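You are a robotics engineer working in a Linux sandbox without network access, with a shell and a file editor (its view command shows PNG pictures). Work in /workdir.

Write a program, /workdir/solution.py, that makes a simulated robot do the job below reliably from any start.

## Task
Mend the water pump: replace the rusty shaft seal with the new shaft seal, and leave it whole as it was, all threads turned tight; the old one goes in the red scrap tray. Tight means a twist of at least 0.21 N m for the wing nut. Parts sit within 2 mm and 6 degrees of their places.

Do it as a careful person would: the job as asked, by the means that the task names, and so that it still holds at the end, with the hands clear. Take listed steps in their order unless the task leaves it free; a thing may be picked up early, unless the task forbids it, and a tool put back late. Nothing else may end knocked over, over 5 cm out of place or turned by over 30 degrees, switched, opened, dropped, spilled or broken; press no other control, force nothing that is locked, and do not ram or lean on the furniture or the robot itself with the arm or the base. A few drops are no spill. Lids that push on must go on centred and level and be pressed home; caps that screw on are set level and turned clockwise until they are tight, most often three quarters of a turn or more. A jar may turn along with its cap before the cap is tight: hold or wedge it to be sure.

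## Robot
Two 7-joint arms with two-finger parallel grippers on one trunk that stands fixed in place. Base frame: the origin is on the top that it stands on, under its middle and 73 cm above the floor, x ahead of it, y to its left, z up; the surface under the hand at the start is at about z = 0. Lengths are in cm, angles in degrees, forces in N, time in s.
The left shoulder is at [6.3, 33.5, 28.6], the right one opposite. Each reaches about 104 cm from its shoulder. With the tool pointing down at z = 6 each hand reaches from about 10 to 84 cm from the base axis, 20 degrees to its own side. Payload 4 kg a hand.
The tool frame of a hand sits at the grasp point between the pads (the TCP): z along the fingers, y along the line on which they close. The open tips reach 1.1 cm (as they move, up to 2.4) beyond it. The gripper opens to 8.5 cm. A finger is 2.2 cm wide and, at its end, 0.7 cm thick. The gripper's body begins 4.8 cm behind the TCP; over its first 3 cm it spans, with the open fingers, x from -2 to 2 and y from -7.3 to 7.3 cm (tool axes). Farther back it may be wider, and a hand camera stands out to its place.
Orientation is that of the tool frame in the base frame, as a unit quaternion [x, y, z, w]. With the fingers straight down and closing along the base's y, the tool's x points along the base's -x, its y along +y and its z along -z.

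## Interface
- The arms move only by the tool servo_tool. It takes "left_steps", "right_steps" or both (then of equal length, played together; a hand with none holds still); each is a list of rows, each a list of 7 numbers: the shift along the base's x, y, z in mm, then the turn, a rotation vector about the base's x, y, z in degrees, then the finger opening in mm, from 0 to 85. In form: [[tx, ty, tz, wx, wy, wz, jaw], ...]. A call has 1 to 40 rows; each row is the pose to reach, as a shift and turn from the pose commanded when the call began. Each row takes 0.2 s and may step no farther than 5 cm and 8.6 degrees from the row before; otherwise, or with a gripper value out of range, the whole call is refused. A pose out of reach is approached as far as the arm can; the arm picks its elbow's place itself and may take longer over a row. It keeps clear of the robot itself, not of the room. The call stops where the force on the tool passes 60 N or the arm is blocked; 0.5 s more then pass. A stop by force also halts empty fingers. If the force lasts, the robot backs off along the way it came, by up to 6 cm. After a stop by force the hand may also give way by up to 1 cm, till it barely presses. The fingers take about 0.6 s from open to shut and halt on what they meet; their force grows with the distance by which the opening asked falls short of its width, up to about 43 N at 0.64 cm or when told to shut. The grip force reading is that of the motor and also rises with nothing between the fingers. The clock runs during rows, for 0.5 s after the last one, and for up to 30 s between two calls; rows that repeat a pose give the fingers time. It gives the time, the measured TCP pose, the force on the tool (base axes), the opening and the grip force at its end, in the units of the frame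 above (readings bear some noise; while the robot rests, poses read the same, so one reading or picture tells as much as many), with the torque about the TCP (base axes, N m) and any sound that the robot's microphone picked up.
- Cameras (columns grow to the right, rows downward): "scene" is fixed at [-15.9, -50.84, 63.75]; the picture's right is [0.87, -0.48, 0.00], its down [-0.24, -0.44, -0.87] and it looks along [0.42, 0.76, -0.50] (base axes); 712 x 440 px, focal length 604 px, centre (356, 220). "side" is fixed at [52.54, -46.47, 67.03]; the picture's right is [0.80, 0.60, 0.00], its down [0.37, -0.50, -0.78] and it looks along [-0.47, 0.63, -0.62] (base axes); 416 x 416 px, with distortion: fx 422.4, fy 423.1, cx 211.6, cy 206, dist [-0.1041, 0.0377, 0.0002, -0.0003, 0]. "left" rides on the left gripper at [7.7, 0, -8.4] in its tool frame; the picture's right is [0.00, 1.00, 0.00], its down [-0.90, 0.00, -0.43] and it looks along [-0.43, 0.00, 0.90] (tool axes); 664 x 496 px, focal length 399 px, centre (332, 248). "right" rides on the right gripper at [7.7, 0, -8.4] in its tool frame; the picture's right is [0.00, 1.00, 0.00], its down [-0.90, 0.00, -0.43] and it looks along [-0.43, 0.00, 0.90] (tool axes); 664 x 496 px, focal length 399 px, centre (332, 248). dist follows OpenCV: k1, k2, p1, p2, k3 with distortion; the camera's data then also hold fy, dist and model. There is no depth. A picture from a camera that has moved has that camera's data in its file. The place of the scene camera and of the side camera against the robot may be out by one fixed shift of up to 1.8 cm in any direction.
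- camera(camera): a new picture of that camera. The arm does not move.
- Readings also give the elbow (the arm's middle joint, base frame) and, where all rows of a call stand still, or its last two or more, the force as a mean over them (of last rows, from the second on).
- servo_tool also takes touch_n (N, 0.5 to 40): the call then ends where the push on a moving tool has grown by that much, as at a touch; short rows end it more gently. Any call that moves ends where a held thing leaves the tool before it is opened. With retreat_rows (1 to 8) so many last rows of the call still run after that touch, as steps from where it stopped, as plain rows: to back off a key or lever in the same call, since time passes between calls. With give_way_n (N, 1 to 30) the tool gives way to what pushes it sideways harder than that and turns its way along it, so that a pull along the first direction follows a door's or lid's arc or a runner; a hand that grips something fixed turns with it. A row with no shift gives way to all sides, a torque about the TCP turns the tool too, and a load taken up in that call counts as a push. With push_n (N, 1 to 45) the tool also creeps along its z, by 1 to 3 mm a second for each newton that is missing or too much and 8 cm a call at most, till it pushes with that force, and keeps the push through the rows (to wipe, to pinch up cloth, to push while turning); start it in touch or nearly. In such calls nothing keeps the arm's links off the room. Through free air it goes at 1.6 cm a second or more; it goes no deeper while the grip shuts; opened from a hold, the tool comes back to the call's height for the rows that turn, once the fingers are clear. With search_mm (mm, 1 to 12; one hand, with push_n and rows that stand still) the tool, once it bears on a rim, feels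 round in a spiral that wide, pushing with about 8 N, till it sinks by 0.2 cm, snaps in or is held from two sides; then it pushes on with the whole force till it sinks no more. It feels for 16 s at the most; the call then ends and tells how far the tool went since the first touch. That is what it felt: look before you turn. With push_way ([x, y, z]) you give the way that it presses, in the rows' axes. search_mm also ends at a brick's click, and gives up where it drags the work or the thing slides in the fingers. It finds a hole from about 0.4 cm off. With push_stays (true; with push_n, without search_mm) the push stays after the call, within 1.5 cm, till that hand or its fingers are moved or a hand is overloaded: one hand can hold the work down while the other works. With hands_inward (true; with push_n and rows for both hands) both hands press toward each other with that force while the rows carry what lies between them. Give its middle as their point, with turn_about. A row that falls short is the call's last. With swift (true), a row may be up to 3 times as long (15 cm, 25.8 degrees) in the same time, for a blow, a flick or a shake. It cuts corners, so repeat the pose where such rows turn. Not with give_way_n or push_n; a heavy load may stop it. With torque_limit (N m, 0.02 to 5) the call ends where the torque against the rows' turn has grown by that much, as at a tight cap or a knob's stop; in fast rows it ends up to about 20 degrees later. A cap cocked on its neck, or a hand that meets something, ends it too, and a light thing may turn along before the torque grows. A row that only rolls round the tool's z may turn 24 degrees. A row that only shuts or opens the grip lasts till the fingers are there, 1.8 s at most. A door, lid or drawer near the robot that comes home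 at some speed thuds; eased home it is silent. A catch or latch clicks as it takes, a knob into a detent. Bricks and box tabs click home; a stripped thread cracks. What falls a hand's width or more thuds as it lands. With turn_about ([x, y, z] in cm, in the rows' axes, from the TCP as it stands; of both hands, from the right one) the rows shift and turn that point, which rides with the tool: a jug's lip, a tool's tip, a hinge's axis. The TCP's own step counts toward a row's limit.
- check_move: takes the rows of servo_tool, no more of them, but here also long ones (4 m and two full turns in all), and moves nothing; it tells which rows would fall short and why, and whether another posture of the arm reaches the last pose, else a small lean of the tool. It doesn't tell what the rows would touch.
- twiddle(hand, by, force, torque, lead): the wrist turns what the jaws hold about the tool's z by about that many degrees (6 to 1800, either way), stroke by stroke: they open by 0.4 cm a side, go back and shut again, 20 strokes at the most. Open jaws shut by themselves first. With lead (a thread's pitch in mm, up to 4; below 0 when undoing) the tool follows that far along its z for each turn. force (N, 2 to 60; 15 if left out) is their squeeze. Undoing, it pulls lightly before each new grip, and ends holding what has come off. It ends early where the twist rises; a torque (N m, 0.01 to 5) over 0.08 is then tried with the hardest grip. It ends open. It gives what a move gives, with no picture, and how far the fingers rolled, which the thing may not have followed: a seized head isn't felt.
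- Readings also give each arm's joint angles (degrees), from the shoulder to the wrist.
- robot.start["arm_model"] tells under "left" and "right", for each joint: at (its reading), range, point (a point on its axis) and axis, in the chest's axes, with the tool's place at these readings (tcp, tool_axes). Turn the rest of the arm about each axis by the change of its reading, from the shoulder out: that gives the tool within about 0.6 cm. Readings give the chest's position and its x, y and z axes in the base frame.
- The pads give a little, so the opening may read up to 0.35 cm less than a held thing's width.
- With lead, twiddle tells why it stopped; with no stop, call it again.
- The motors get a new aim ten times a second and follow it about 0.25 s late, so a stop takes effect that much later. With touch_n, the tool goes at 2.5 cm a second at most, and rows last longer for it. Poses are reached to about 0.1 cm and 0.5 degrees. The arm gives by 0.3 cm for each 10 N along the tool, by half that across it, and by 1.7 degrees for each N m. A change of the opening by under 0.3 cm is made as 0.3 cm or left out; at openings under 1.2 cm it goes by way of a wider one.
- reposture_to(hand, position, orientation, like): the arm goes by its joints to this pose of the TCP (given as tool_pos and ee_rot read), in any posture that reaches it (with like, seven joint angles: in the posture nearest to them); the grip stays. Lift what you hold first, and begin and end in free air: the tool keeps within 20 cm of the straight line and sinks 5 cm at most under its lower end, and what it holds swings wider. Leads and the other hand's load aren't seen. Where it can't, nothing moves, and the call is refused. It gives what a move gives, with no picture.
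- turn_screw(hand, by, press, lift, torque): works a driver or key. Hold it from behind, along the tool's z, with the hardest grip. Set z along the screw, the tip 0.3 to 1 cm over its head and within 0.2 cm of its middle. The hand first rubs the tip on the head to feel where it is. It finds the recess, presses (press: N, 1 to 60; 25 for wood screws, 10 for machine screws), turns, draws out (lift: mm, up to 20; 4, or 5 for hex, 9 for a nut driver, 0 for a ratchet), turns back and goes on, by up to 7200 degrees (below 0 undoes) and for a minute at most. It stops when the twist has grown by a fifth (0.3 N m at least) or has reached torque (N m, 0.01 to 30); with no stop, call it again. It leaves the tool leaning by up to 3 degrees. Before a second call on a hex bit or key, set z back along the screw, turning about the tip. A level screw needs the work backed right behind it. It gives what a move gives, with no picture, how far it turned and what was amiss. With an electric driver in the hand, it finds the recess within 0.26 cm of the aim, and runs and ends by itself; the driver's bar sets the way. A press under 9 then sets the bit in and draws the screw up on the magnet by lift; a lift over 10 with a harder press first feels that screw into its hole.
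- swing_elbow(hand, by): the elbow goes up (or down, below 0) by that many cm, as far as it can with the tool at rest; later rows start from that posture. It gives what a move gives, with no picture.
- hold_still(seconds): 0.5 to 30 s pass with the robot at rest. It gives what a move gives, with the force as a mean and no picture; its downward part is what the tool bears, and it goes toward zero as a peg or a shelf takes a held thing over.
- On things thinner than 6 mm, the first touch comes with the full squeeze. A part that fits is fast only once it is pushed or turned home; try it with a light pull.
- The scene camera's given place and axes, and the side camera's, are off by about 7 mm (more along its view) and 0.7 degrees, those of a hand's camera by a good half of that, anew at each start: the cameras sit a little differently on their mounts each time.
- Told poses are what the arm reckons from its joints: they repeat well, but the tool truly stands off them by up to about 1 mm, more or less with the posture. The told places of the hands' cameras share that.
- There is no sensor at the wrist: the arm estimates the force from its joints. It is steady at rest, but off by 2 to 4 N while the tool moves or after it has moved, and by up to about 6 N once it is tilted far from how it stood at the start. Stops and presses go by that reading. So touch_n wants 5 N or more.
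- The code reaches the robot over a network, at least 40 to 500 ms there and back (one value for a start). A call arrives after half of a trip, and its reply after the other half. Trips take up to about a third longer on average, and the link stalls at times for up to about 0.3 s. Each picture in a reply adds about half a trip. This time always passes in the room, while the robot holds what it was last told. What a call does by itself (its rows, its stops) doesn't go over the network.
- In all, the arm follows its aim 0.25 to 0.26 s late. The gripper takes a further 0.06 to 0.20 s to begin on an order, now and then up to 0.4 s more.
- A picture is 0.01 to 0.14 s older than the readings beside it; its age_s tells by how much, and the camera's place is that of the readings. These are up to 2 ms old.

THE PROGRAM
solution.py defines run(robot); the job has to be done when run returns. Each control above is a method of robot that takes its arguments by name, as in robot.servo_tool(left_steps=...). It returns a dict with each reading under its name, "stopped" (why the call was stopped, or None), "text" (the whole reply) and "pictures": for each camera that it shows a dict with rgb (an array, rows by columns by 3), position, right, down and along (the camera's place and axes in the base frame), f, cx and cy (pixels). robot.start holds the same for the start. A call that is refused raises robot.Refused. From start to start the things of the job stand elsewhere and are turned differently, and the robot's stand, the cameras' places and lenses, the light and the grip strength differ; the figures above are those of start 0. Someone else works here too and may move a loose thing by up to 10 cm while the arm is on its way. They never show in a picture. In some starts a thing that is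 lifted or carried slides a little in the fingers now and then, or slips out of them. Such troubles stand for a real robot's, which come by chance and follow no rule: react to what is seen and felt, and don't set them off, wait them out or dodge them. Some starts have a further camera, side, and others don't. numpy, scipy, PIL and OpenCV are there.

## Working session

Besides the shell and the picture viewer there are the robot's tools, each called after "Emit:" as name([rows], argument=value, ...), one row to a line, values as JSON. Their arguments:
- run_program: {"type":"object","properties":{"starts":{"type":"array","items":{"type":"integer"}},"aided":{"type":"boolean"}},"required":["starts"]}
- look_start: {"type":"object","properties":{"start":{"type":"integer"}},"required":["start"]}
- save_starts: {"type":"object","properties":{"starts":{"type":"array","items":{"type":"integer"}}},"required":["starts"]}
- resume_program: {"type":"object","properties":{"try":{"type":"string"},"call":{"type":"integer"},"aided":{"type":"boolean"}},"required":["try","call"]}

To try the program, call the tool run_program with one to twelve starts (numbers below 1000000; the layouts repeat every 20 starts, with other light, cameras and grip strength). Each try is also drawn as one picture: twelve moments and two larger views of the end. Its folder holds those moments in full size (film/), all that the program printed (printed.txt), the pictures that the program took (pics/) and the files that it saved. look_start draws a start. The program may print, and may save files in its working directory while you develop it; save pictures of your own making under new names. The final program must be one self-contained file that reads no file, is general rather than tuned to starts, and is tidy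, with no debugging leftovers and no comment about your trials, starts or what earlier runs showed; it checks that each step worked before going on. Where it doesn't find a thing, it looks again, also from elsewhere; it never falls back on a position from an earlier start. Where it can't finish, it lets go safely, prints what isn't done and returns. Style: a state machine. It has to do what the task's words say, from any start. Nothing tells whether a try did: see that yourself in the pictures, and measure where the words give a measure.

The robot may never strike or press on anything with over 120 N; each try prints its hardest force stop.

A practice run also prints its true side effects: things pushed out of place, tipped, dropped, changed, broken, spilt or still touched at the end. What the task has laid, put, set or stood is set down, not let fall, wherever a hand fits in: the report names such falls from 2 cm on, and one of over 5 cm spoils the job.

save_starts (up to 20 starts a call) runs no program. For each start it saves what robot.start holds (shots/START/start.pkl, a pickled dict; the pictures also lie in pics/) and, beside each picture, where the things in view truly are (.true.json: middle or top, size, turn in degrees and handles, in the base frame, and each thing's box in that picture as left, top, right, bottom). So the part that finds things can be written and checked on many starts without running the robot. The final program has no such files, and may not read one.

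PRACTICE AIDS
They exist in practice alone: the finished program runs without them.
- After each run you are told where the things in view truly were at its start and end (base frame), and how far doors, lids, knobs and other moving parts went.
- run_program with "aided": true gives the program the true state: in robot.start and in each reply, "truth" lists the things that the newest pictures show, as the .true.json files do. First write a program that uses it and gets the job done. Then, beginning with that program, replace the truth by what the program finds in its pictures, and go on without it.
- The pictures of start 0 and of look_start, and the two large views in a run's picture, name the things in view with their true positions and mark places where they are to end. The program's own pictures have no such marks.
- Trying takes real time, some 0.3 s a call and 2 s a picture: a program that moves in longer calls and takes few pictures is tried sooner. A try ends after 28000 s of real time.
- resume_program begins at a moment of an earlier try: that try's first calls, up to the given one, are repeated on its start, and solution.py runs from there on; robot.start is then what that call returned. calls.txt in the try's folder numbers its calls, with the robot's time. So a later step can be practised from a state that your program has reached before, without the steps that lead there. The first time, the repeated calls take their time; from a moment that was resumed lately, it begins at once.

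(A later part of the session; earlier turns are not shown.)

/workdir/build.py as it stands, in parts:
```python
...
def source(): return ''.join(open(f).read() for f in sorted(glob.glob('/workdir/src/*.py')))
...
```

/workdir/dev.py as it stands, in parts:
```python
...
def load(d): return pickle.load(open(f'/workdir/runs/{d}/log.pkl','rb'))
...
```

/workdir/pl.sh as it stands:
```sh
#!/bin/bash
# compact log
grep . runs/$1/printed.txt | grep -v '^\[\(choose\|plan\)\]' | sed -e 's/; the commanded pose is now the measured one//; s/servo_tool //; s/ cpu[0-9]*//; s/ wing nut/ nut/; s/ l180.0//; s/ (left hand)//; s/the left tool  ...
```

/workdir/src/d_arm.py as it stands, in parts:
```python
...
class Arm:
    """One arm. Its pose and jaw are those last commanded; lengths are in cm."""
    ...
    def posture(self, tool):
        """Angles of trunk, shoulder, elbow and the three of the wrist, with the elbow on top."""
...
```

```bash
cd /workdir && python3 drops.py '024_*' | cut -c1-700; ls runs/024_start41; 
```

```text
024_start41 
  DROP first nut (24,-13,21) S#71 @(32,-31,0.7 l89 s0.76) aT#89(l bench t45 w3.2) hF(l92/90) cw3.12 hT(l9/7) D(t38) S#103 @(17,-22,0.0 l0 s0.74)  => next
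  DROP second nut (34,10,17) S#166 @(41,22,1.9 l178 s0.74) aT#184(l open t50 w1.5) hU(l178/180) cw1.48 hT(l92/92) D(t38) S#197 @(37,19,0.0 l0 s0.73)  => next
  DROP rusty seal (14,12,20) S#258 @(15,12,0.4 l0 s0.79) aT#272(l tray t5 w2.6) cw2.52 hT(l0/0) D(t5)  => next
  DROP new seal (31,6,18) S#298 @(31,6,-0.0 l0 s0.88) aT#312(l pump t0 w2.6) cw2.56 hT(l0/0) M  => next
  DROP first nut (17,-22,12) S#376 @(15,-26,1.9 l179 s0.76) aT#393(l open t55 w2.9) hF(l163/177) cw1.48 hT(l99/84) D(t43) S#406 @(10,-15,0.0 l0 s0.75) aT#420(l pump t0 w3.2) cw3.16 hT(l0/0) M  => next
  DROP second nut (24,-1,24) S#448 @(24,-1,14.7 l1 s0.69) aT#468(l bench t0 w3.2) hF(l1/0) cw3.16 hT(l0/1) D(t1) S#482 @(30,8,0.0 l0 s0.73) aT#496(l pump t0 w3.2) cw3.16 hT(l0/0) M 
024_start44 
  DROP first nut (24,-19,17) S#70 @(24,-20,0.0 l0 s0.73)  => next
  Giving up: could not get past the setbacks.
024_start45 
  DROP first nut (25,-27,15) S#69 @(25,-27,0.0 l0 s0.72)  => next
  DROP second nut (23,-3,21) S#132 @(23,-2,0.0 l0 s0.70)  => next
  DROP cover (19,-14,25) S#158 @(11,-24,2.1 l6 s0.63 ERR2.2 tl180) aT#172(l bench t10 w3.4) !miss cover S#178 @(11,-25,2.2 l1 s0.64 ERR2.2 tl180) aT#197(l bench t15 w3.4) !miss cover S#203 no no no !search: there is no free way Rw8.53 S#300 no no !search: there is no free way Rw8.53 S#349 no no !search: there is no free way Rw8.53 S#398 no no !search: there is no free way Rw8.53 S#447 no no !search: there is no free way Rw8.53 S#496 no no !search: there is no free way Rw8.53 S#545 no no !search: there is no free way Rw8.53 S#594 no no !search: there is no free way Rw8.53 S#643 no no !search: there is no free way Rw8.53 S#692 no no !search: there is no free way Rw8.53 S#741 no no !search: the
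024_start46 
  DROP cover (19,-17,37) S#145 !search: the pictures of the pump do not  Rw8.53 S#194 no no !search: the pictures of the pump do not  Rw8.53 S#260 no !search: the pictures of the pump do not  Rw8.53 S#326 no no no !search: the pictures of the pump do not  Rw8.53 S#391 no no no !search: the pictures of the pump do not  Rw8.53 S#456 no no !search: the pictures of the pump do not  Rw8.53 S#522 no no !search: the pictures of the pump do not  Rw8.53 S#588 no no no !search: the pictures of the pump do not  Rw8.53 S#653 no no !search: the pictures of the pump do not  Rw8.53 S#719 no !search: the pictures of the pump do not  Rw8.53 S#785 no no !search: the pictures of the pump do not  Rw8.53 S#845 n
024_start47 
  DROP second nut (24,-1,17) S#128 @(21,-3,1.1 l124 s0.68) aT#143(l open t10 w3.2) !take: the left arm fell short aT#155(l open t25 w2.6) hF(l140/91) cw1.00 hT(l108/66) D(t28) S#169 @(14,-1,0.7 l92 s0.70) aT#184(l bench t15 w3.2) hF(l112/66) cw1.28 cw1.28 hT(l81/96) D(t37) S#197 @(14,-3,1.3 l124 s0.71) aT#214(l bench t40 w3.2) hF(l124/122) cw3.20 hT(l36/34) D(t48) S#228 @(28,-4,0.0 l0 s0.69)  => next
  DROP impeller (36,-7,33) S#271 @(30,-5,0.0 l0 s0.71)  => next
  DROP rusty seal (17,-4,23) S#297 @(17,-4,0.0 l0 s0.86) aaT#317(l tray t5 w2.6) cw2.40 hT(l0/0) D(t5)  => next
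  DROP new seal (6,-16,17) S#346 @(6,-16,-0.0 l0 s0.84) aT#362(l pump t0 w2.6) cw2.56 hT(l0/0) M  => next
  DROP first nut (18,-20,21) S#428 @(19,-20,14.1 l2 s0.66) aT#442(l bench t0 w1.5) hU(l2/0) cw1.48 hT(l0/2) D(t2) S#456 @(26,-32,0.0 l0 s0.73) aT#470(l pump t0 w3.2) cw3.16 hT(l0/0) M  => next
024_start49 
  DROP first nut (27,-23,21) S#70 @(34,-25,1.1 l124 s0.77) aT#85(l open t25 w3.2) hF(l147/119) cw1.96 hT(l81/57) D(t42) S#98 @(6,-12,1.1 l122 s0.74) aT#113(l open t20 w3.2) S#121 @(7,-11,0.7 l92 s0.76) aT#136(l bench t5 w3.2) hF(l101/101) cw1.40 cw1.40 hT(l54/53) D(t42) S#149 @(24,-26,0.0 l0 s0.75)  => next
  DROP second nut (23,0,20) S#213 @(8,-4,-0.0 l0 s0.79)  => next
  DROP impeller (18,-14,13) S#256 @(17,-14,-0.0 l0 s0.72)  => next
  DROP rusty seal (32,-6,22) S#283 @(32,-6,0.6 l0 s0.87) aT#297(l tray t15 w2.6) !miss rusty  Rw3.95 S#305 @(32,-6,0.6 l0 s0.81) a!approach: the left arm was stopped Rw4.45 aT#344(l tray t30 w2.6) cw2.44 hT(l6/6) D(t21)  => next
  DROP new seal (28,-9,22) S#370 @(20,-7,-0.0 l0 s0.84) aT#385(l pump t0 w2.5) cw2.55 hT(l0/0) M  => next
  DROP first nut (24,-26,12) S#454 @(24,-26,0.0 l0 s0.72) aT#469(l pump t0 w3.2) cw3.16 hT(l0/1) M  => next
  DROP second nut (21,3,8) S#496 @(21,3,-0.0 l0 s0.74) aT#510(l pump t0 w3.2) cw3.16 hT(l0/1) M 
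024_start51 
  DROP first nut (14,-14,20) S#68 @(14,-14,0.0 l0 s0.69)  => next
  DROP second nut (31,1,20) S#130 @(24,-4,0.6 l92 s0.73) aT#146(l bench t5 w3.2) hF(l89/91) cw3.04 hT(l36/37) D(t48) S#160 @(38,2,-0.0 l0 s0.70)  => next
  DROP cover (35,0,25) S#186 @(34,1,-0.0 l0 s0.83)  => next
  DROP rusty seal (19,7,17) S#231 @(19,8,0.4 l0 s0.77) aT#245(l bench t0 w2.6) cw2.50 hT(l0/0) D(t0) aT#260(l tray t5 w2.5) cw2.50 hT(l0/0) D(t5)  => next
  DROP new seal (29,-12,22) S#289 no !search: the left arm fell short Rw8.51 S#321 no no no no no no S#485 no no !search: the left arm fell short Rw8.51 S#551 !search: the left arm fell short Rw8.51 S#554 !search: the left arm fell short Rw8.51 S#557 !search: the left arm fell short Rw8.51 S#560 !search: the left arm fell short Rw8.51 S#563 !search: the left arm fell short Rw8.51 S#566 !search: the left arm fell short Rw8.51 S#569 !search: the left arm fell short Rw8.51 S#572 !search: the left arm fell short Rw8.51 S#575 !search: the left arm fell short Rw8.51 S#578 !search: the left arm fell short Rw8.51 S#581 !search: the left arm fell short Rw8.51 S#584 !search: the left arm fell short Rw
024_start52 
  DROP impeller (38,-9,15) S#157 @(38,-9,0.0 l0 s0.71)  => next
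  DROP rusty seal (25,-2,21) S#184 @(23,4,1.6 l90 s0.74) aT#199(l tray t30 w1.6) hF(l77/90) cw1.54 hT(l54/115) D(t25) S#211 @(26,5,1.6 l91 s0.72)  => next
  DROP new seal (32,-28,18) S#238 @(31,-28,-0.0 l0 s0.89) aT#254(l pump t0 w2.5) cw2.43 hT(l0/0) M  => next
  DROP impeller (24,-17,20) S#283 @(24,-17,13.8 l170 s0.74 ERR1.6 tl11) aT#298(l bench t65 w5.8) hF(l168/11) cw5.63 hF(l63/116) D(t50) S#314 @(39,-6,1.9 l179 s0.91) aT#328(l bench t50 w5.8) hF(l179/179) cw5.70 hT(l63/62) D(t68) S#342 @(38,-7,-0.0 l0 s0.74) aT#356(l pump t0 w2.2) cw2.05 hT(l0/0) M  => next
  DROP first nut (21,-21,21) S#407 @(9,-19,1.2 l125 s0.76) aT#425(l open t20 w3.2) !miss first  S#431 @(9,-20,0.7 l90 s0.75) aT#449(l bench t10 w3.2) hF(l177/105) cw1.41 cw1.41 hT(l117/45) D(t51) S#464 @(38,-18,0.0 l0 s0.71) aT#479(l pump t0 w3.2) cw3.17 hT(l0/0) M  => next
  DROP second nut (28,-10,20) S#508 @(40,-13,0.7 l89 s0.76) aT#525(l bench t45 w3.2) hF(l91/91) cw3.04 hT(l18/18) D(t29) S#538 @(39,0,0.0 l0 s0.71) aT#552(l pump t0 w3.2) cw3.17 hT(l0/1) M 
024_start53 
  DROP second nut (26,-5,21) S#124 @(21,-3,0.8 l92 s0.77) a!approach: there is no free way Rw4.52 a!approach: there is no free way Rw4.52 aT#178(r open t25 w3.2) hF(l84/82) cw2.21 hT(l72/69) D(t38) S#190 @(32,5,0.0 l0 s0.76)  => next
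  DROP rusty seal (21,7,20) S#260 @(22,7,1.6 l90 s0.79) aT#276(l tray t45 w2.5) hF(l90/90) cw2.69 hT(l18/18) D(t28) S#289 @(21,4,0.4 l0 s0.83)  => next
  DROP impeller (33,-4,18) S#339 @(33,-6,1.8 l179 s0.89) aT#354(l open t10 w5.8) hF(l175/179) cw5.68 hT(l126/126) D(t45) S#368 @(46,26,1.9 l179 s0.90) aT#385(l bench t50 w5.8) hF(l179/180) cw5.75 hT(l63/62) D(t68) S#399 @(37,27,-0.0 l0 s0.74) aT#414(l pump t0 w2.2) cw2.21 hT(l0/0) M  => next
  DROP cover (33,-5,27) S#444 @(34,1,-0.0 l0 s0.81) aT#459(l pump t0 w3.4) cw3.40 hT(l0/0) M  => next
  DROP first nut (11,-14,17) S#488 @(8,-2,1.8 l177 s0.77) aT#505(l open t35 w2.8) hU(l177/180) cw1.50 hT(l105/106) D(t38) S#520 @(26,-26,0.7 l91 s0.76) aT#534(l bench t15 w3.2) hF(l108/96) cw2.01 cw2.01 hT(l54/46) D(t39) S#548 @(41,7,1.1 l124 s0.75) aT#565(l open t5 w3.2) hF(l34/98) cw1.12 S#575 @(43,9,0.7 l89 s0.75) aT#589(l bench t45 w3.2) hU(l89/80) cw0.85 hF(l0/27) D(t44) S#602 @(41,7,-0.0 l0 s0.72) aT#620(l pump t0 w3.2) cw3.16 hT(l0/1) M  => next
  DROP second nut (31,4,13) S#650 @(32,7,1.9 l179 s0.77) aT#664(l open t50 w1.6) hF(l175/179) cw1.50 hT(l90/95) D(t35) S#678 @(35,6,-0.0 l0 s0.75) aT#694(l pump t0 w3.2) cw3.16 hT(l0/0) M 
024_start56 
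  DROP second nut (29,-6,21) S#129 @(16,-4,0.0 l0 s0.68)  => next
  DROP cover (9,-16,24) S#158 @(9,-16,0.0 l0 s0.83)  => next
  DROP impeller (42,5,15) S#184 @(43,7,-0.0 l0 s0.71)  => next
  DROP rusty seal (32,0,22) S#211 @(28,2,1.2 l90 s0.81) aT#226(l tray t15 w2.5) hF(l68/91) cw2.64 hT(l14/34) D(t18) S#244 @(30,12,0.4 l0 s0.81)  => next
  DROP new seal (34,-9,19) S#271 @(38,-9,0.0 l0 s0.87) aT#285(l pump t0 w2.6) cw2.52 hT(l0/0) M  => next
  DROP impeller (42,5,18) S#315 @(42,5,0.0 l0 s0.72) aT#329(l pump t0 w2.3) cw2.04 hT(l0/0) M  => next
  DROP cover (19,-15,23) S#357 !search: there is no free way Rw8.52 S#532 !search: the left arm fell short Rw8.52 S#563 S#642 !search: there is no free way Rw8.52 S#726 !search: the left arm fell short Rw8.52 S#757 Giving up: could not find the cover anywhere.
calls.txt
film
film.png
log.pkl
pics
printed.txt
solution.py
```

```bash
cd /workdir && grep . runs/024_start41/printed.txt | tail -5; bash pl.sh 024_start41 220 | sed -n '/DROP rusty/,/DROP new/p'; echo; bash pl.sh 024_start44 260 | sed -n '/DROP first/,$p' | head -90
```

```text
[choose] #508 t1148 cpu254 left second wing nut pump (23.95 -1.36 22.37 y-154.1 l179.9) w4.52
[choose] #508 t1148 cpu254 left second wing nut pump (23.95 -1.36 22.37 y-154.1 l179.9) w4.52
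[withdraw] #508 t1148 cpu254 left second wing nut pump (23.95 -1.36 22.37 y-154.1 l179.9) w4.52
[report] #510 t1156 cpu254 left second wing nut pump (23.95 -1.36 32.00 y-154.1 l179.9) w4.52
The pump is mended.
DROP rusty seal (14.49 11.57 20.45 y90.0 l175.0)
   >> #253 heard: thud
carry: the left hand has lost what it held
[recover] #254 t665 left rusty seal tray (14.52 11.56 20.47 y90.2 l174.9) w0.00
[search] #258 t669 left rusty seal bench (14.50 11.63 25.48 y90.2 l175.0) w1.28
   pic46 relocate rusty seal loose (14.55 11.76 0.40 y-62.3 l0.0) s0.79 err [ 0.05  0.06 -0.05] ty0 tl0
[approach] #268 t683 left rusty seal tray (18.29 13.91 18.36 y-150.0) w8.48
[take] #272 t697 left rusty seal tray (14.69 11.67 8.45 y147.7 l175.0) w3.88
[carry] #276 t703 left rusty seal tray (14.65 11.67 5.65 y146.3 l175.0) w2.52
[check_spot] #278 t706 left rusty seal tray (14.68 11.61 8.45 y150.0 l175.0) w2.52
   pic48 hold True (14.56 11.70 5.42 y-60.1 l0.2) slid [ 0.07  0.   -0.  ] [-0.   -0.    0.04] s0.86 err [0.06 0.   0.07] ty3 tl0
[set_down] #279 t706 left rusty seal tray (14.68 11.61 8.45 y150.0 l175.0) w2.52
   feel short 0.83 at z 3.48 [0.9, 0.4, -0.8]
[approach] #283 t713 left new seal pump (14.72 11.66 8.48 y150.0 l174.9) w3.92
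[take] #287 t719 left new seal pump (31.85 9.58 7.72 y124.5) w3.92
[carry] #291 t726 left new seal pump (31.84 9.56 4.92 y123.3) w2.52
DROP new seal (31.05 5.72 17.97 y118.2)

DROP first nut (24.18 -19.04 17.04 y99.9)
   >> #65 heard: thud
carry: the left hand has lost what it held
[recover] #66 t196 left first nut bench (24.14 -20.54 15.84 y99.8 l179.9) w0.00
[search] #70 t199 left first nut bench (24.06 -20.51 20.94 y99.8 l179.9) w1.27
   pic12 relocate first nut loose (24.23 -19.52 0.00 y99.9 l0.0) s0.73 err [-0.07 -0.02 -0.05] ty-80 tl0
[undo] #80 t213 left second nut bench (24.00 -20.58 18.41 y-165.0 l165.0) w8.52
   pic13 inspect second nut (23.99 -1.40 14.12 y0.9 l0.0) s0.62 err [-0.01 -0.    0.07] ty0 tl0
   pic14 inspect second nut (23.97 -1.39 14.60 y107.2 l0.0) s0.77 err [-0.03  0.02 -0.15] ty-72 tl0
[approach] #118 t355 left second nut bench (23.99 -1.40 22.30 y-145.3) w4.56
   pic15 inspect second nut (23.99 -1.40 14.74 y107.2 l0.0) s0.67 err [-0.01  0.   -0.01] ty-72 tl0
[take] #122 t362 left second nut bench (23.97 -1.39 22.23 y107.2) w4.56
[carry] #127 t371 left second nut bench (23.99 -1.40 21.12 y107.2) w3.17
   >> #128 heard: thud | stopped in row 14: the held thing left the tool
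carry: the left hand has lost what it held
[recover] #128 t376 left second nut bench (35.95 18.01 19.63 y100.0 l179.9) w0.00
[search] #132 t379 left second nut bench (35.93 18.07 24.61 y100.0 l179.7) w1.27
   pic19 relocate second nut loose (50.39 23.93 1.77 y-69.5 l175.3) s0.74 err [ 0.06 -0.04 -0.18] ty108 tl180
[approach] #142 t393 left second nut open (27.38 18.01 16.16 y0.0 l165.0) w8.52
[take] #149 t442 left second nut open (50.08 24.89 8.21 y-69.5 l130.0) w4.51
   >> #153 stopped in row 3: the held thing left the tool
take: the left hand has lost what it held
[recover] #153 t449 left second nut open (49.94 24.72 4.65 y-65.5 l130.0) w0.00
[search] #157 t453 left second nut bench (49.87 24.77 9.72 y-65.6 l130.0) w1.27
   pic24 relocate second nut loose (50.16 26.84 0.70 y-112.2 l92.1) s0.76 err [ 0.01 -0.04 -0.04] ty68 tl90
[approach] #167 t471 left second nut bench (50.30 23.68 18.41 y-120.0 l165.0) w8.52
[take] #172 t487 left second nut bench (49.28 25.18 7.87 y-126.5 l140.0) w4.51
[find_hold] #176 t493 left second nut bench (49.30 25.15 5.07 y-126.3 l140.0) w3.00
   pic26 hold Found (50.16 26.90 2.90 y-112.4 l91.6) slid 0 0 0 0 0 0 misfit0.04 err [ 0.01  0.01 -0.13] ty68 tl90
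[carry] #177 t493 left second nut bench (49.30 25.15 5.07 y-126.3 l140.0) w3.00
   >> #181 heard: thud | stopped in row 3: the held thing left the tool
carry: the left hand has lost what it held
[recover] #181 t510 left second nut bench (34.33 17.27 13.41 y20.0 l144.6) w0.00
[search] #185 t514 left second nut bench (34.39 17.27 18.47 y20.0 l144.8) w1.27
   pic30 relocate second nut loose (33.82 15.89 1.16 y-83.7 l124.6) s0.76 err [ 0.03 -0.04 -0.08] ty-83 tl122
[approach] #195 t528 left second nut bench (39.04 14.98 17.86 y135.0) w8.52
[take] #202 t557 left second nut bench (33.61 17.76 7.32 y96.2 l125.0) w4.51
[find_hold] #206 t564 left second nut bench (33.60 17.77 4.52 y96.4 l125.0) w3.19
   pic32 hold Found (33.86 15.81 3.15 y95.4 l123.4) slid 0 0 0 0 0 0 misfit0.00 err [-0.05 -0.1  -0.27] ty-84 tl122
[carry] #207 t564 left second nut bench (33.60 17.77 4.52 y96.4 l125.0) w3.19
   >> #208 left hand out of reach, approached as far as the arm can: row 6 (row 6: joint 6, 7 at its end (1 is at the shoulder); short by 1.0 cm and 0.0 degrees)
carry: the left arm fell short
[recover] #208 t571 left second nut bench (33.43 17.78 20.49 y96.4 l124.7) w3.19
   >> #210 left hand out of reach, approached as far as the arm can: row 1 (row 1: joint 6, 7 at its end (1 is at the shoulder); short by 0.7 cm and 0.0 degrees)
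[carry] #210 t572 left second nut bench (33.41 17.95 20.80 y96.5 l124.8) w3.19
   >> #211 left hand out of reach, approached as far as the arm can: row 2 (row 2: joint 6, 7 at its end (1 is at the shoulder); short by 0.5 cm and 7.0 degrees)
carry: the left arm fell short
[recover] #211 t574 left second nut bench (33.40 17.92 20.67 y96.5 l124.8) w3.19
   >> #213 left hand out of reach, approached as far as the arm can: row 1 (row 1: joint 6, 7 at its end (1 is at the shoulder); short by 0.7 cm and 0.0 degrees)
[carry] #213 t575 left second nut bench (33.27 17.91 20.99 y96.5 l124.8) w3.19
   >> #214 left hand out of reach, approached as far as the arm can: row 2 (row 2: joint 6, 7 at its end (1 is at the shoulder); short by 0.5 cm and 7.0 degrees)
carry: the left arm fell short
[recover] #214 t576 left second nut bench (33.20 17.99 20.99 y96.9 l124.4) w3.19
   >> #216 left hand out of reach, approached as far as the arm can: row 1 (row 1: joint 6, 7 at its end (1 is at the shoulder); short by 0.7 cm and 0.0 degrees)
[carry] #216 t578 left second nut bench (33.15 18.10 21.24 y96.9 l124.4) w3.19
   >> #217 left hand out of reach, approached as far as the arm can: row 2 (row 2: joint 6, 7 at its end (1 is at the shoulder); short by 0.5 cm and 7.0 degrees)
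carry: the left arm fell short
[recover] #217 t580 left second nut bench (33.05 18.14 21.13 y97.5 l124.4) w3.19
   >> #219 left hand out of reach, approached as far as the arm can: row 1 (row 1: joint 6, 7 at its end (1 is at the shoulder); short by 0.7 cm and 0.0 degrees)
[carry] #219 t581 left second nut bench (33.04 18.14 21.47 y97.4 l124.4) w3.19
   >> #220 left hand out of reach, approached as far as the arm can: row 2 (row 2: joint 6, 7 at its end (1 is at the shoulder); short by 0.6 cm and 7.0 degrees)
carry: the left arm fell short
[recover] #220 t582 left second nut bench (32.97 18.19 21.35 y97.3 l124.1) w3.19
   >> #222 left hand out of reach, approached as far as the arm can: row 1 (row 1: joint 6, 7 at its end (1 is at the shoulder); short by 0.7 cm and 0.0 degrees)
[carry] #222 t584 left second nut bench (32.89 18.27 21.64 y97.3 l124.1) w3.19
   >> #223 left hand out of reach, approached as far as the arm can: row 2 (row 2: joint 6, 7 at its end (1 is at the shoulder); short by 0.6 cm and 7.0 degrees)
carry: the left arm fell short
[recover] #223 t585 left second nut bench (32.79 18.34 21.55 y97.9 l124.2) w3.19
   >> #225 left hand out of reach, approached as far as the arm can: row 1 (row 1: joint 6, 7 at its end (1 is at the shoulder); short by 0.7 cm and 0.0 degrees)
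[carry] #225 t587 left second nut bench (32.75 18.39 21.86 y98.0 l123.9) w3.19
   >> #226 left hand out of reach, approached as far as the arm can: row 2 (row 2: joint 6, 7 at its end (1 is at the shoulder); short by 0.6 cm and 7.0 degrees)
carry: the left arm fell short
[recover] #226 t588 left second nut bench (32.68 18.33 21.76 y98.0 l123.9) w3.19
   >> #228 left hand out of reach, approached as far as the arm can: row 1 (row 1: joint 6, 7 at its end (1 is at the shoulder); short by 0.7 cm and 0.0 degrees)
[carry] #228 t590 left second nut bench (32.61 18.43 22.10 y98.0 l123.9) w3.19
   >> #229 left hand out of reach, approached as far as the arm can: row 2 (row 2: joint 6, 7 at its end (1 is at the shoulder); short by 0.6 cm and 7.0 degrees)
carry: the left arm fell short
[recover] #229 t591 left second nut bench (32.62 18.44 21.98 y98.5 l123.9) w3.19
   >> #231 left hand out of reach, approached as far as the arm can: row 1 (row 1: joint 6, 7 at its end (1 is at the shoulder); short by 0.7 cm and 0.0 degrees)
[carry] #231 t593 left second nut bench (32.46 18.54 22.23 y98.5 l123.9) w3.19
   >> #232 left hand out of reach, approached as far as the arm can: row 2 (row 2: joint 6, 7 at its end (1 is at the shoulder); short by 0.6 cm and 7.0 degrees)
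carry: the left arm fell short
[recover] #232 t594 left second nut bench (32.47 18.55 22.19 y98.4 l123.6) w3.19
   >> #234 left hand out of reach, approached as far as the arm can: row 1 (row 1: joint 6, 7 at its end (1 is at the shoulder); short by 0.7 cm and 0.0 degrees)
[carry] #234 t596 left second nut bench (32.34 18.55 22.45 y98.6 l123.2) w3.19
   >> #235 left hand out of reach, approached as far as the arm can: row 2 (row 2: joint 6, 7 at its end (1 is at the shoulder); short by 0.6 cm and 7.0 degrees)
carry: the left arm fell short
[recover] #235 t597 left second nut bench (32.27 18.65 22.35 y99.1 l123.6) w3.19
   >> #237 left hand out of reach, approached as far as the arm can: row 1 (row 1: joint 6, 7 at its end (1 is at the shoulder); short by 0.7 cm and 0.0 degrees)
[carry] #237 t599 left second nut bench (32.18 18.71 22.70 y99.1 l123.2) w3.19
```

```bash
cd /workdir && cat calls.py; python3 calls.py 024_start44 194 214 | cut -c1-260; echo; bash pl.sh 024_start51 260 | sed -n '/DROP new/,$p' | head -40
```

```text
import sys,pickle,numpy as np
from scipy.spatial.transform import Rotation as R
np.set_printoptions(suppress=True,precision=2,linewidth=200)
L=pickle.load(open(f'/workdir/runs/{sys.argv[1]}/log.pkl','rb'))['log']
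for i in range(int(sys.argv[2]),int(sys.argv[3])+1):
    n,a,r=L[i-1];h='right' if 'right_steps' in a or a.get('hand')=='right' else 'left';s=a.get(h+'_steps')
    o={k:v for k,v in a.items() if 'steps' not in k and k not in('like','orientation','push_way','hand','position')}
    if isinstance(r,str) or n in('camera','check_move'): print(i,n,o,r if isinstance(r,str) else '');continue
    m=R.from_quat(r[h+'_ee_rot']).as_matrix()
    print(i,n[:5],(len(s),*np.round(s[-1],1).tolist()) if s else '',o or '','->t%.0f'%r['t'],r[h+'_tool_pos'],'ax',np.degrees(m[:2,2]).round(1),'y%.1f'%np.degrees(np.arctan2(-m[0,1],m[1,1])),'F',r[h+'_contact_force'],'w',r[h+'_width'],'g',r[h+'_grasp_force'],(r['stopped'] or '')[:40])
194 repos   ->t528 [39.06, 14.97, 17.87] ax [0.3 0. ] y135.0 F [-2.4, 0.9, 0.1] w 8.52 g 0.0 
195 camera {'camera': 'left'} 
196 servo (2, 0.0, 0.0, 0.0, 0.0, 0.0, 0.0, 45.0)  ->t539 [39.05, 14.97, 17.87] ax [0.3 0. ] y135.0 F [-2.4, 0.9, 0.1] w 4.51 g 0.1 
197 servo (17, -66.0, 17.6, -57.1, 1.1, 21.7, 70.6, 45.0)  ->t543 [32.35, 16.82, 12.14] ax [-16.7 -10.9] y-153.0 F [-1.5, -0.3, -2.0] w 4.51 g 0.1 
198 servo (17, -34.7, -9.9, -23.1, 11.3, 33.2, 72.4, 45.0)  ->t547 [28.97, 15.81, 9.79] ax [-21.5 -28.2] y-79.7 F [-1.3, -1.2, -0.5] w 4.51 g 0.2 
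199 servo (17, 12.5, -5.4, -9.3, 10.3, 46.1, 66.4, 45.0)  ->t551 [30.26, 15.24, 8.91] ax [-11.4 -42.4] y24.2 F [-2.3, -1.5, -1.8] w 4.51 g 0.1 
200 servo (16, 34.0, 25.6, -16.0, -0.3, 51.0, 57.8, 45.0)  ->t555 [33.64, 17.74, 7.32] ax [  5.  -46.6] y96.2 F [-1.1, 0.9, 0.1] w 4.51 g 0.0 
201 repos   ->t557 [33.59, 17.76, 7.33] ax [  5.1 -46.6] y96.3 F [-0.7, 0.7, -1.9] w 4.51 g 0.1 
202 camera {'camera': 'left'} 
203 servo (1, -0.1, 0.1, -15.0, 0.0, -0.0, 0.2, 45.0)  ->t558 [33.59, 17.75, 5.82] ax [  5.2 -46.6] y96.3 F [-2.0, -0.4, 0.7] w 4.51 g 0.1 
204 servo (11, 0.0, 0.0, -35.0, 0.0, 0.0, 0.0, 45.0) {'touch_n': 10} ->t561 [33.6, 17.74, 2.31] ax [  5.2 -46.7] y96.4 F [-0.5, 0.6, 1.0] w 4.51 g 0.0 
205 servo (2, 0.0, 0.0, 0.0, 0.0, 0.0, 0.0, 0.0)  ->t563 [33.6, 17.74, 2.32] ax [  5.2 -46.5] y96.4 F [0.3, 0.5, 0.6] w 3.19 g 30.6 
206 servo (3, 0.0, 0.0, 22.0, 0.0, 0.0, 0.0, 0.0)  ->t564 [33.62, 17.78, 4.52] ax [  5.2 -46.5] y96.4 F [-1.6, 1.1, -3.3] w 3.19 g 30.5 
207 camera {'camera': 'left'} 
208 servo (16, 12.2, 9.8, 117.0, 2.0, 56.3, 37.2, 0.0)  ->t571 [33.43, 17.78, 20.49] ax [  5.4 -46.8] y96.4 F [-1.9, 1.8, -0.2] w 3.19 g 30.8 
209 servo (2, 0.0, 0.0, 0.0, 0.0, 0.0, 0.0, 0.0)  ->t572 [33.49, 17.85, 20.46] ax [  5.5 -46.7] y96.5 F [-1.7, 0.4, 0.3] w 3.19 g 30.2 
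210 servo (3, 0.0, 0.0, 30.0, 0.0, 0.0, 0.0, 0.0)  ->t572 [33.41, 17.95, 20.8] ax [  5.5 -46.7] y96.5 F [0.8, -0.3, -2.9] w 3.19 g 30.9 
211 servo (12, 21.5, 6.9, -60.0, -4.4, 67.3, 53.3, 0.0)  ->t574 [33.4, 17.92, 20.67] ax [  5.5 -46.7] y96.5 F [-0.7, 0.8, -1.9] w 3.19 g 30.7 
212 servo (2, 0.0, 0.0, 0.0, 0.0, 0.0, 0.0, 0.0)  ->t575 [33.4, 17.92, 20.68] ax [  5.5 -46.7] y96.5 F [-0.7, 0.7, -1.8] w 3.19 g 30.6 
213 servo (3, 0.0, 0.0, 30.0, 0.0, 0.0, 0.0, 0.0)  ->t575 [33.27, 17.91, 20.99] ax [  5.5 -46.7] y96.5 F [-0.5, 1.8, -4.0] w 3.19 g 31.1 
214 servo (12, 22.5, 7.1, -60.7, -4.5, 67.3, 53.3, 0.0)  ->t576 [33.2, 17.99, 20.99] ax [  5.6 -46.9] y96.9 F [2.0, -1.4, -1.8] w 3.19 g 30.8 

DROP new seal (29.06 -12.00 21.93 y62.5)
carry: the left hand has lost what it held
[recover] #285 t746 left new seal pump (29.11 -11.97 21.88 y62.5 l179.6) w0.00
   pic47 review scrap tray loose -> loose (16.62 11.27 -0.01 y98.3 l0.1) s0.78 err [ 0.12 -0.34 -0.01] ty8 tl0
[search] #289 t750 left new seal bench (29.02 -12.00 26.99 y62.5 l179.7) w1.28
   pic51 relocate new seal fallen
   pic55 review impeller loose -> loose (34.13 15.02 -0.01 y19.9 l0.0) s0.69 err [ 0.23 -0.08 -0.06] ty22 tl0
   >> #319 left hand out of reach, approached as far as the arm can: row 19 (row 19: the arm would meet the other arm; short by 1.2 cm and 1.0 degrees)
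search: the left arm fell short
[recover] #319 t833 left new seal bench (-0.02 -19.05 35.04 y3.7 l179.9) w8.51
   pic56 review scrap tray loose -> loose (16.35 11.30 -0.01 y98.3 l0.1) s0.71 
   pic56 review first nut loose -> loose (13.85 -14.11 -0.00 y-140.1 l0.0) s0.65 err [-0.05 -0.21 -0.05] ty39 tl0
   pic56 review rusty seal loose -> loose (16.46 11.40 0.40 y167.3 l0.0) s0.74 err [-0.05 -0.3  -0.05] ty140 tl0
[search] #321 t834 left new seal bench (0.01 -19.03 35.06 y3.7 l179.7) w8.51
   pic57 review impeller loose -> loose (34.00 14.77 -0.01 y20.5 l0.0) s0.68 err [ 0.1  -0.33 -0.06] ty22 tl0
   pic61 review cover loose -> loose (34.13 0.63 -0.01 y-42.2 l0.2) s0.79 err [-0.06 -0.25 -0.02] ty-42 tl0
   pic61 review rusty seal loose -> loose (16.54 11.43 0.40 y172.3 l0.0) s0.77 err [ 0.04 -0.27 -0.05] ty140 tl0
   pic64 relocate new seal fallen
   calibrated right (29.00 -11.99 0.00 y-0.1 l0.0) [0.4  0.52 0.05] [ 0.11  0.15 -0.25] leaflet (47.34 -11.62 0.00 y-10.5 l0.0)
   pic74 relocate new seal fallen
   pic77 relocate new seal fallen
   pic80 review scrap tray loose -> loose (16.56 11.56 -0.01 y98.0 l0.2) s0.82 err [ 0.07 -0.05 -0.01] ty8 tl0
   pic82 relocate new seal fallen
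   pic85 review first nut loose -> loose (13.91 -14.02 -0.01 y-141.1 l0.0) s0.75 err [ 0.01 -0.12 -0.06] ty39 tl0
   pic86 relocate new seal fallen
   pic88 review impeller loose -> loose (33.98 15.12 -0.02 y20.1 l0.1) s0.74 err [ 0.08  0.02 -0.07] ty22 tl0
   pic91 review scrap tray loose -> loose (16.51 11.72 -0.01 y98.2 l0.2) s0.74 err [ 0.01  0.11 -0.01] ty8 tl0
   pic91 relocate new seal fallen
[search] #485 t1289 left new seal bench (0.58 14.00 16.16 y-180.0 l165.0) w8.51
   pic94 review scrap tray loose -> loose (16.61 11.46 -0.01 y96.8 l0.2) s0.76 err [ 0.11 -0.14 -0.01] ty8 tl0
   pic98 review scrap tray loose -> loose (16.73 11.41 -0.01 y97.5 l0.1) s0.75 err [ 0.23 -0.19 -0.01] ty8 tl0
   pic98 relocate new seal fallen
   pic99 relocate new seal fallen
   >> #549 left hand out of reach, approached as far as the arm can: row 9 (row 9: the arm would meet the robot's body; short by 0.5 cm and 8.0 degrees)
search: the left arm fell short
[recover] #549 t1509 left new seal bench (22.02 10.72 18.64 y-127.8 l176.7) w8.51
   >> #550 left hand out of reach, approached as far as the arm can: row 4 (row 4: the arm would meet the robot's body; short by 0.6 cm and 0.0 degrees)
[search] #551 t1511 left new seal bench (22.02 10.73 23.01 y-127.8 l176.9) w8.51
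   >> #552 left hand out of reach, approached as far as the arm can: row 2 (row 2: the arm would meet the robot's body; short by 2.5 cm and 6.0 degrees)
search: the left arm fell short
```

```bash
cd /workdir && cat > joints.py <<'E'
import sys,pickle,numpy as np,build
exec(build.source())
np.set_printoptions(suppress=True,precision=0,linewidth=200)
D=pickle.load(open(f'/workdir/runs/{sys.argv[1]}/log.pkl','rb'));L=D['log']
class Rb: start=D['start']
A={s:Arm(Rb,s) for s in('left','right')}
for i in range(int(sys.argv[2]),int(sys.argv[3])+1):
    n,a,r=L[i-1];h='right' if 'right_steps' in a or a.get('hand')=='right' else 'left'
    if isinstance(r,str) or n in('camera','check_move'): continue
    arm=A[h];arm.reply=r;t,s,e,tw,b,ro=arm.posture(arm.measured)
    print(i,n[:5],h[0],np.array(r[h+'_tool_pos']),'true',np.array(r[h+'_joint angles']),'model',np.array([arm.sign*t,s,0,e,-arm.sign*tw,b,-arm.sign*ro]))
E
python3 joints.py 024_start44 194 211; python3 joints.py 024_start51 314 320;  python3 joints.py 024_start51 543 553; grep -h "out of reach\|refused\|no free way\|was stopped\|did not get there" runs/0{18,19,20,21,22,23,24}_*/printed.txt | sed 's/#[0-9]*//; s/row [0-9, ]*//g; s/short by.*//' | sort | uniq -c | sort -rn | head -20
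```

```text
194 repos l [39. 15. 18.] true [ 28.  18.  -1. 111.   0.  51.  16.] model [ 29.  18.   0. 111.   0.  51.  16.]
196 servo l [39. 15. 18.] true [ 28.  18.  -1. 111.   0.  51.  16.] model [ 29.  18.   0. 111.   0.  51.  16.]
197 servo l [32. 17. 12.] true [ 23.  26.  10. 118. -24.  53. -23.] model [ 17.  26.   0. 118. -20.  51. -29.]
198 servo l [29. 16. 10.] true [ 18.  35.  20. 126. -48.  60. -66.] model [  4.  34.   0. 126. -41.  52. -76.]
199 servo l [30. 15.  9.] true [  12.   45.   30.  134.  -68.   71. -114.] model [  -9.   42.    0.  134.  -62.   52. -123.]
200 servo l [34. 18.  7.] true [   4.   54.   36.  141.  -81.   81. -165.] model [ -21.   49.    0.  141.  -82.   53. -168.]
201 repos l [34. 18.  7.] true [ -21.   49.    1.  140.  -81.   54. -168.] model [ -22.   49.    0.  141.  -82.   53. -168.]
203 servo l [34. 18.  6.] true [ -21.   52.    1.  140.  -83.   54. -165.] model [ -22.   53.    0.  140.  -84.   53. -164.]
204 servo l [34. 18.  2.] true [ -21.   59.    1.  138.  -87.   53. -158.] model [ -22.   60.    0.  139.  -88.   52. -157.]
205 servo l [34. 18.  2.] true [ -21.   59.    1.  138.  -87.   53. -158.] model [ -21.   59.    0.  139.  -88.   52. -157.]
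206 servo l [34. 18.  5.] true [ -21.   55.    1.  139.  -85.   53. -162.] model [ -22.   55.    0.  140.  -86.   52. -162.]
208 servo l [33. 18. 20.] true [  32.   53.   89.  140.  -61.  117. -175.] model [-22.  22.   0. 138. -63.  62. 159.]
209 servo l [33. 18. 20.] true [  32.   53.   89.  140.  -61.  117. -175.] model [-22.  22.   0. 138. -63.  62. 159.]
210 servo l [33. 18. 21.] true [  32.   52.   89.  139.  -60.  117. -176.] model [-22.  21.   0. 138. -63.  63. 158.]
211 servo l [33. 18. 21.] true [  32.   53.   89.  140.  -60.  117. -176.] model [-22.  21.   0. 138. -63.  63. 158.]
314 servo l [ 34. -14.  25.] true [67. 35. 15. 68. -8. 78. 78.] model [59. 35.  0. 67.  0. 78. 71.]
315 servo l [ 31. -16.  34.] true [ 77.  35.  32.  55. -18.  94.   8.] model [63. 34.  0. 54. -0. 92. -3.]
316 repos l [ 31. -16.  34.] true [62. 34. -1. 54.  0. 93. -3.] model [63. 34.  0. 53. -0. 93. -3.]
318 servo l [25.  5. 43.] true [52.  4. -4. 79.  0. 97. 60.] model [57.  4.  0. 79. -0. 97. 59.]
319 servo l [ -0. -19.  35.] true [ 88.  31. -18.  58.   9.  92.  74.] model [97. 30.  0. 58. -0. 92. 80.]
320 servo l [  0. -19.  35.] true [ 87.  31. -18.  58.   9.  92.  74.] model [97. 30.  0. 58. -0. 92. 80.]
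543 servo l [44. 29. 29.] true [ 27.   5.  17. 105.   4.  61. 104.] model [ 11.   5.   0. 105.   6.  61. 101.]
544 servo l [26. 64. 36.] true [-4.  6. 56. 93. -2. 80. 56.] model [-54.   4.   0.  92.   3.  80.  49.]
545 servo l [-9. 64. 43.] true [-46.  12.  90.  81. -13.  99.  17.] model [-117.    4.    0.   79.   -0.   97.   -0.]
546 servo l [20. 63. 36.] true [  6.  28. 108.  95. -26.  94.  -7.] model [-64.   2.   0.  94.   0.  84. -44.]
547 servo l [36. 36. 29.] true [ 54.  52. 124. 111. -42. 101. -26.] model [ -6.   1.   0. 110.   0.  69. -94.]
548 servo l [21. 13. 22.] true [101.  72. 138. 127. -43. 112. -46.] model [  53.   -1.    0.  126.    0.   55. -143.]
549 servo l [22. 11. 19.] true [100.  81. 135. 125. -49. 117. -11.] model [  56.    8.    0.  124.    1.   52. -109.]
550 servo l [22. 11. 23.] true [101.  75. 137. 120. -45. 117. -14.] model [  56.    3.    0.  119.    1.   61. -109.]
552 servo l [22. 11. 23.] true [101.  75. 137. 120. -45. 117. -14.] model [  56.    3.    0.  119.    1.   61. -109.]
553 servo l [22. 11. 23.] true [101.  75. 137. 120. -45. 117. -14.] model [  56.    3.    0.  119.    1.   61. -109.]
     38    >>  servo_tool left hand out of reach, approached as far as the arm can: (: joint 6, 7 at its end (1 is at the shoulder); 
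     31 search: there is no free way
     16    >>  servo_tool left hand out of reach, approached as far as the arm can: (: the arm would meet the robot's body; 
     16    >>  servo_tool left hand out of reach, approached as far as the arm can: (: joint 4, 6, 7 at its end (1 is at the shoulder); 
     10 approach: there is no free way
      3    >>  servo_tool left hand out of reach, approached as far as the arm can: (: the arm would meet the other arm; 
      1 carry: the right arm was stopped
      1 carry: the left arm was stopped
      1 approach: the left arm was stopped
```

```bash
cd /workdir && for d in runs/0{17,18,19,20,21,22,23,24}_*; do python3 - $d <<'E'
import sys,re
T=[l for l in open(sys.argv[1]+'/printed.txt').read().split('\n') if l]
last=''
for i,l in enumerate(T):
    if l.startswith('[') : last=l
    if 'has lost what' in l and not any(x.startswith('DROP') for x in T[max(0,i-4):i]):
        print(sys.argv[1][5:],re.sub(r' cpu\d+','',last)[:110],'|',T[i-1].strip()[:70],'|',T[i+1].split('(')[1][:22])
E
done
```

```text
020_start30 [carry] #207 t529 left impeller pump (32.08 17.98 5.56 y177.9 l180.0) w2.04 | >> #208 servo_tool stopped in row 4 (left hand): the held thing left t | 32.14 17.86 12.48 y177
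020_start32 [carry] #354 t787 left second wing nut bench (33.89 -13.18 5.53 y82.5 l165.0) w3.20 | >> #355 servo_tool heard: thud | stopped in row 11 (left hand): the he | 29.30 -14.08 22.44 y98
020_start32 [take] #411 t863 left second wing nut bench (42.64 -13.12 8.16 y24.0 l170.0) w2.85 | [take] #411 t863 cpu57 left second wing nut bench (42.64 -13.12 8.16 y | 42.65 -13.16 5.36 y24.
020_start32 [carry] #417 t872 left second wing nut bench (42.65 -13.16 8.36 y24.3 l170.0) w0.35 | >> #418 servo_tool heard: thud | 8.70 -13.05 25.16 y10.
024_start44 [carry] #127 t371 left second wing nut bench (23.99 -1.40 21.12 y107.2 l180.0) w3.17 | >> #128 servo_tool heard: thud | stopped in row 14 (left hand): the he | 35.95 18.01 19.63 y100
024_start44 [take] #149 t442 left second wing nut open (50.08 24.89 8.21 y-69.5 l130.0) w4.51 | >> #153 servo_tool stopped in row 3 (left hand): the held thing left t | 49.94 24.72 4.65 y-65.
024_start44 [carry] #177 t493 left second wing nut bench (49.30 25.15 5.07 y-126.3 l140.0) w3.00 | >> #181 servo_tool heard: thud | stopped in row 3 (left hand): the hel | 34.33 17.27 13.41 y20.
024_start49 [take] #113 t325 left first wing nut open (4.88 -12.84 7.79 y-143.7 l160.0) w4.48 | >> #117 servo_tool stopped in row 3 (left hand): the held thing left t | 4.88 -12.85 4.59 y-143
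024_start53 [carry] #570 t1667 left first wing nut open (40.93 6.94 5.23 y-74.7 l175.0) w1.12 | >> #571 servo_tool stopped in row 1 (left hand): the held thing left t | 40.93 6.98 5.97 y-74.8
```

```bash
cd /workdir && cat mont.py; bash pl.sh 024_start46 200 | sed -n '/DROP cover/,$p' | head -12;  bash pl.sh 024_start45 200 | sed -n '/DROP cover/,$p' | head -12; ls runs/024_start46/pics | head -30 | tr '\n' ' '
```

```text
import sys,cv2,numpy as np
def mont(files,out,cols=2,scale=1.0,crop=None):
    ims=[]
    for f in files:
        im=cv2.imread(f) if isinstance(f,str) else f
        if crop: im=im[crop[1]:crop[3],crop[0]:crop[2]]
        im=cv2.resize(im,None,fx=scale,fy=scale,interpolation=cv2.INTER_CUBIC if scale>1 else cv2.INTER_AREA)
        if isinstance(f,str): cv2.putText(im,f[-34:],(3,12),0,0.4,(255,0,255),1)
        ims.append(im)
    h=max(i.shape[0] for i in ims);w=max(i.shape[1] for i in ims)
    rows=(len(ims)+cols-1)//cols
    M=np.zeros((rows*h,cols*w,3),np.uint8)
    for k,i in enumerate(ims): M[k//cols*h:k//cols*h+i.shape[0],k%cols*w:k%cols*w+i.shape[1]]=i
    cv2.imwrite(out,M)
if __name__=='__main__':
    out=sys.argv[1];cols=int(sys.argv[2]);sc=float(sys.argv[3]);a=sys.argv[4:];crop=None
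    if ',' in a[0]: crop=[int(x) for x in a[0].split(',')];a=a[1:]
    mont(a,out,cols,sc,crop)
DROP cover (18.98 -17.00 37.00 y112.5)
   >> #140 heard: thud
carry: the left hand has lost what it held
[recover] #141 t431 left cover bench (21.59 -15.76 37.27 y116.2 l179.7) w0.00
   pic17 review scrap tray loose -> loose (16.75 2.63 -0.00 y17.3 l0.0) s0.75 err [ 0.05 -0.37 -0.  ] ty107 tl0
[search] #145 t434 left cover bench (21.58 -15.76 37.28 y116.2 l179.7) w1.28
search: the pictures of the pump do not agree
[recover] #192 t565 right cover bench (21.98 -13.99 24.50 y105.6) w8.53
[search] #194 t568 right cover bench (22.00 -14.05 24.48 y105.6 l179.7) w8.53
   pic32 review scrap tray loose -> loose (16.72 2.69 0.00 y17.6 l0.1) s0.75 err [ 0.02 -0.31  0.  ] ty107 tl0
   pic33 relocate cover fallen
   pic34 relocate cover fallen
DROP cover (19.02 -13.82 24.59 y123.3)
   >> #153 heard: thud
carry: the left hand has lost what it held
[recover] #154 t437 left cover bench (17.35 -14.33 24.43 y127.0 l179.9) w0.00
[search] #158 t440 left cover bench (17.34 -14.33 24.42 y127.0 l179.9) w1.28
   pic24 relocate cover loose (10.62 -24.44 2.15 y-89.5 l5.8) s0.63 err [-0.1  -0.05  2.25] ty90 tl180
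[approach] #168 t453 left cover bench (23.41 -8.26 22.66 y-135.0 l165.0) w8.47
[take] #172 t489 left cover bench (10.79 -24.76 13.77 y-134.5 l170.0) w4.67
take: the fingers did not get the cover
[recover] #175 t496 left cover bench (10.83 -24.68 8.77 y-134.8 l170.0) w0.00
[search] #178 t499 left cover bench (10.81 -24.70 13.78 y-135.0 l169.9) w1.28
   pic29 relocate cover loose (10.70 -24.75 2.25 y-89.9 l1.2) s0.64 err [-0.01  0.01  2.22] ty90 tl180
000_left.json 000_left.png 000_right.json 000_right.png 000_scene.json 000_scene.png 000_side.json 000_side.png 004_left.json 004_left.png 005_right.json 005_right.png 011_left.json 011_left.png 015_left.json 015_left.png 019_left.json 019_left.png 023_left.json 023_left.png 029_left.json 029_left.png 077_left.json 077_left.png 082_left.json 082_left.png 092_left.json 092_left.png 096_left.json 096_left.png 
```

```bash
cd /workdir && python3 mont.py v/a.png 3 0.75 $(ls runs/024_start46/pics/*.png | grep -v /000_ | sed -n 19,21p) $(ls runs/024_start45/pics/*.png | grep -v /000_ | sed -n 23,25p) $(ls runs/024_start51/pics/*.png | grep -v /000_ | sed -n 49,51p)
```

```text
(no output)
```

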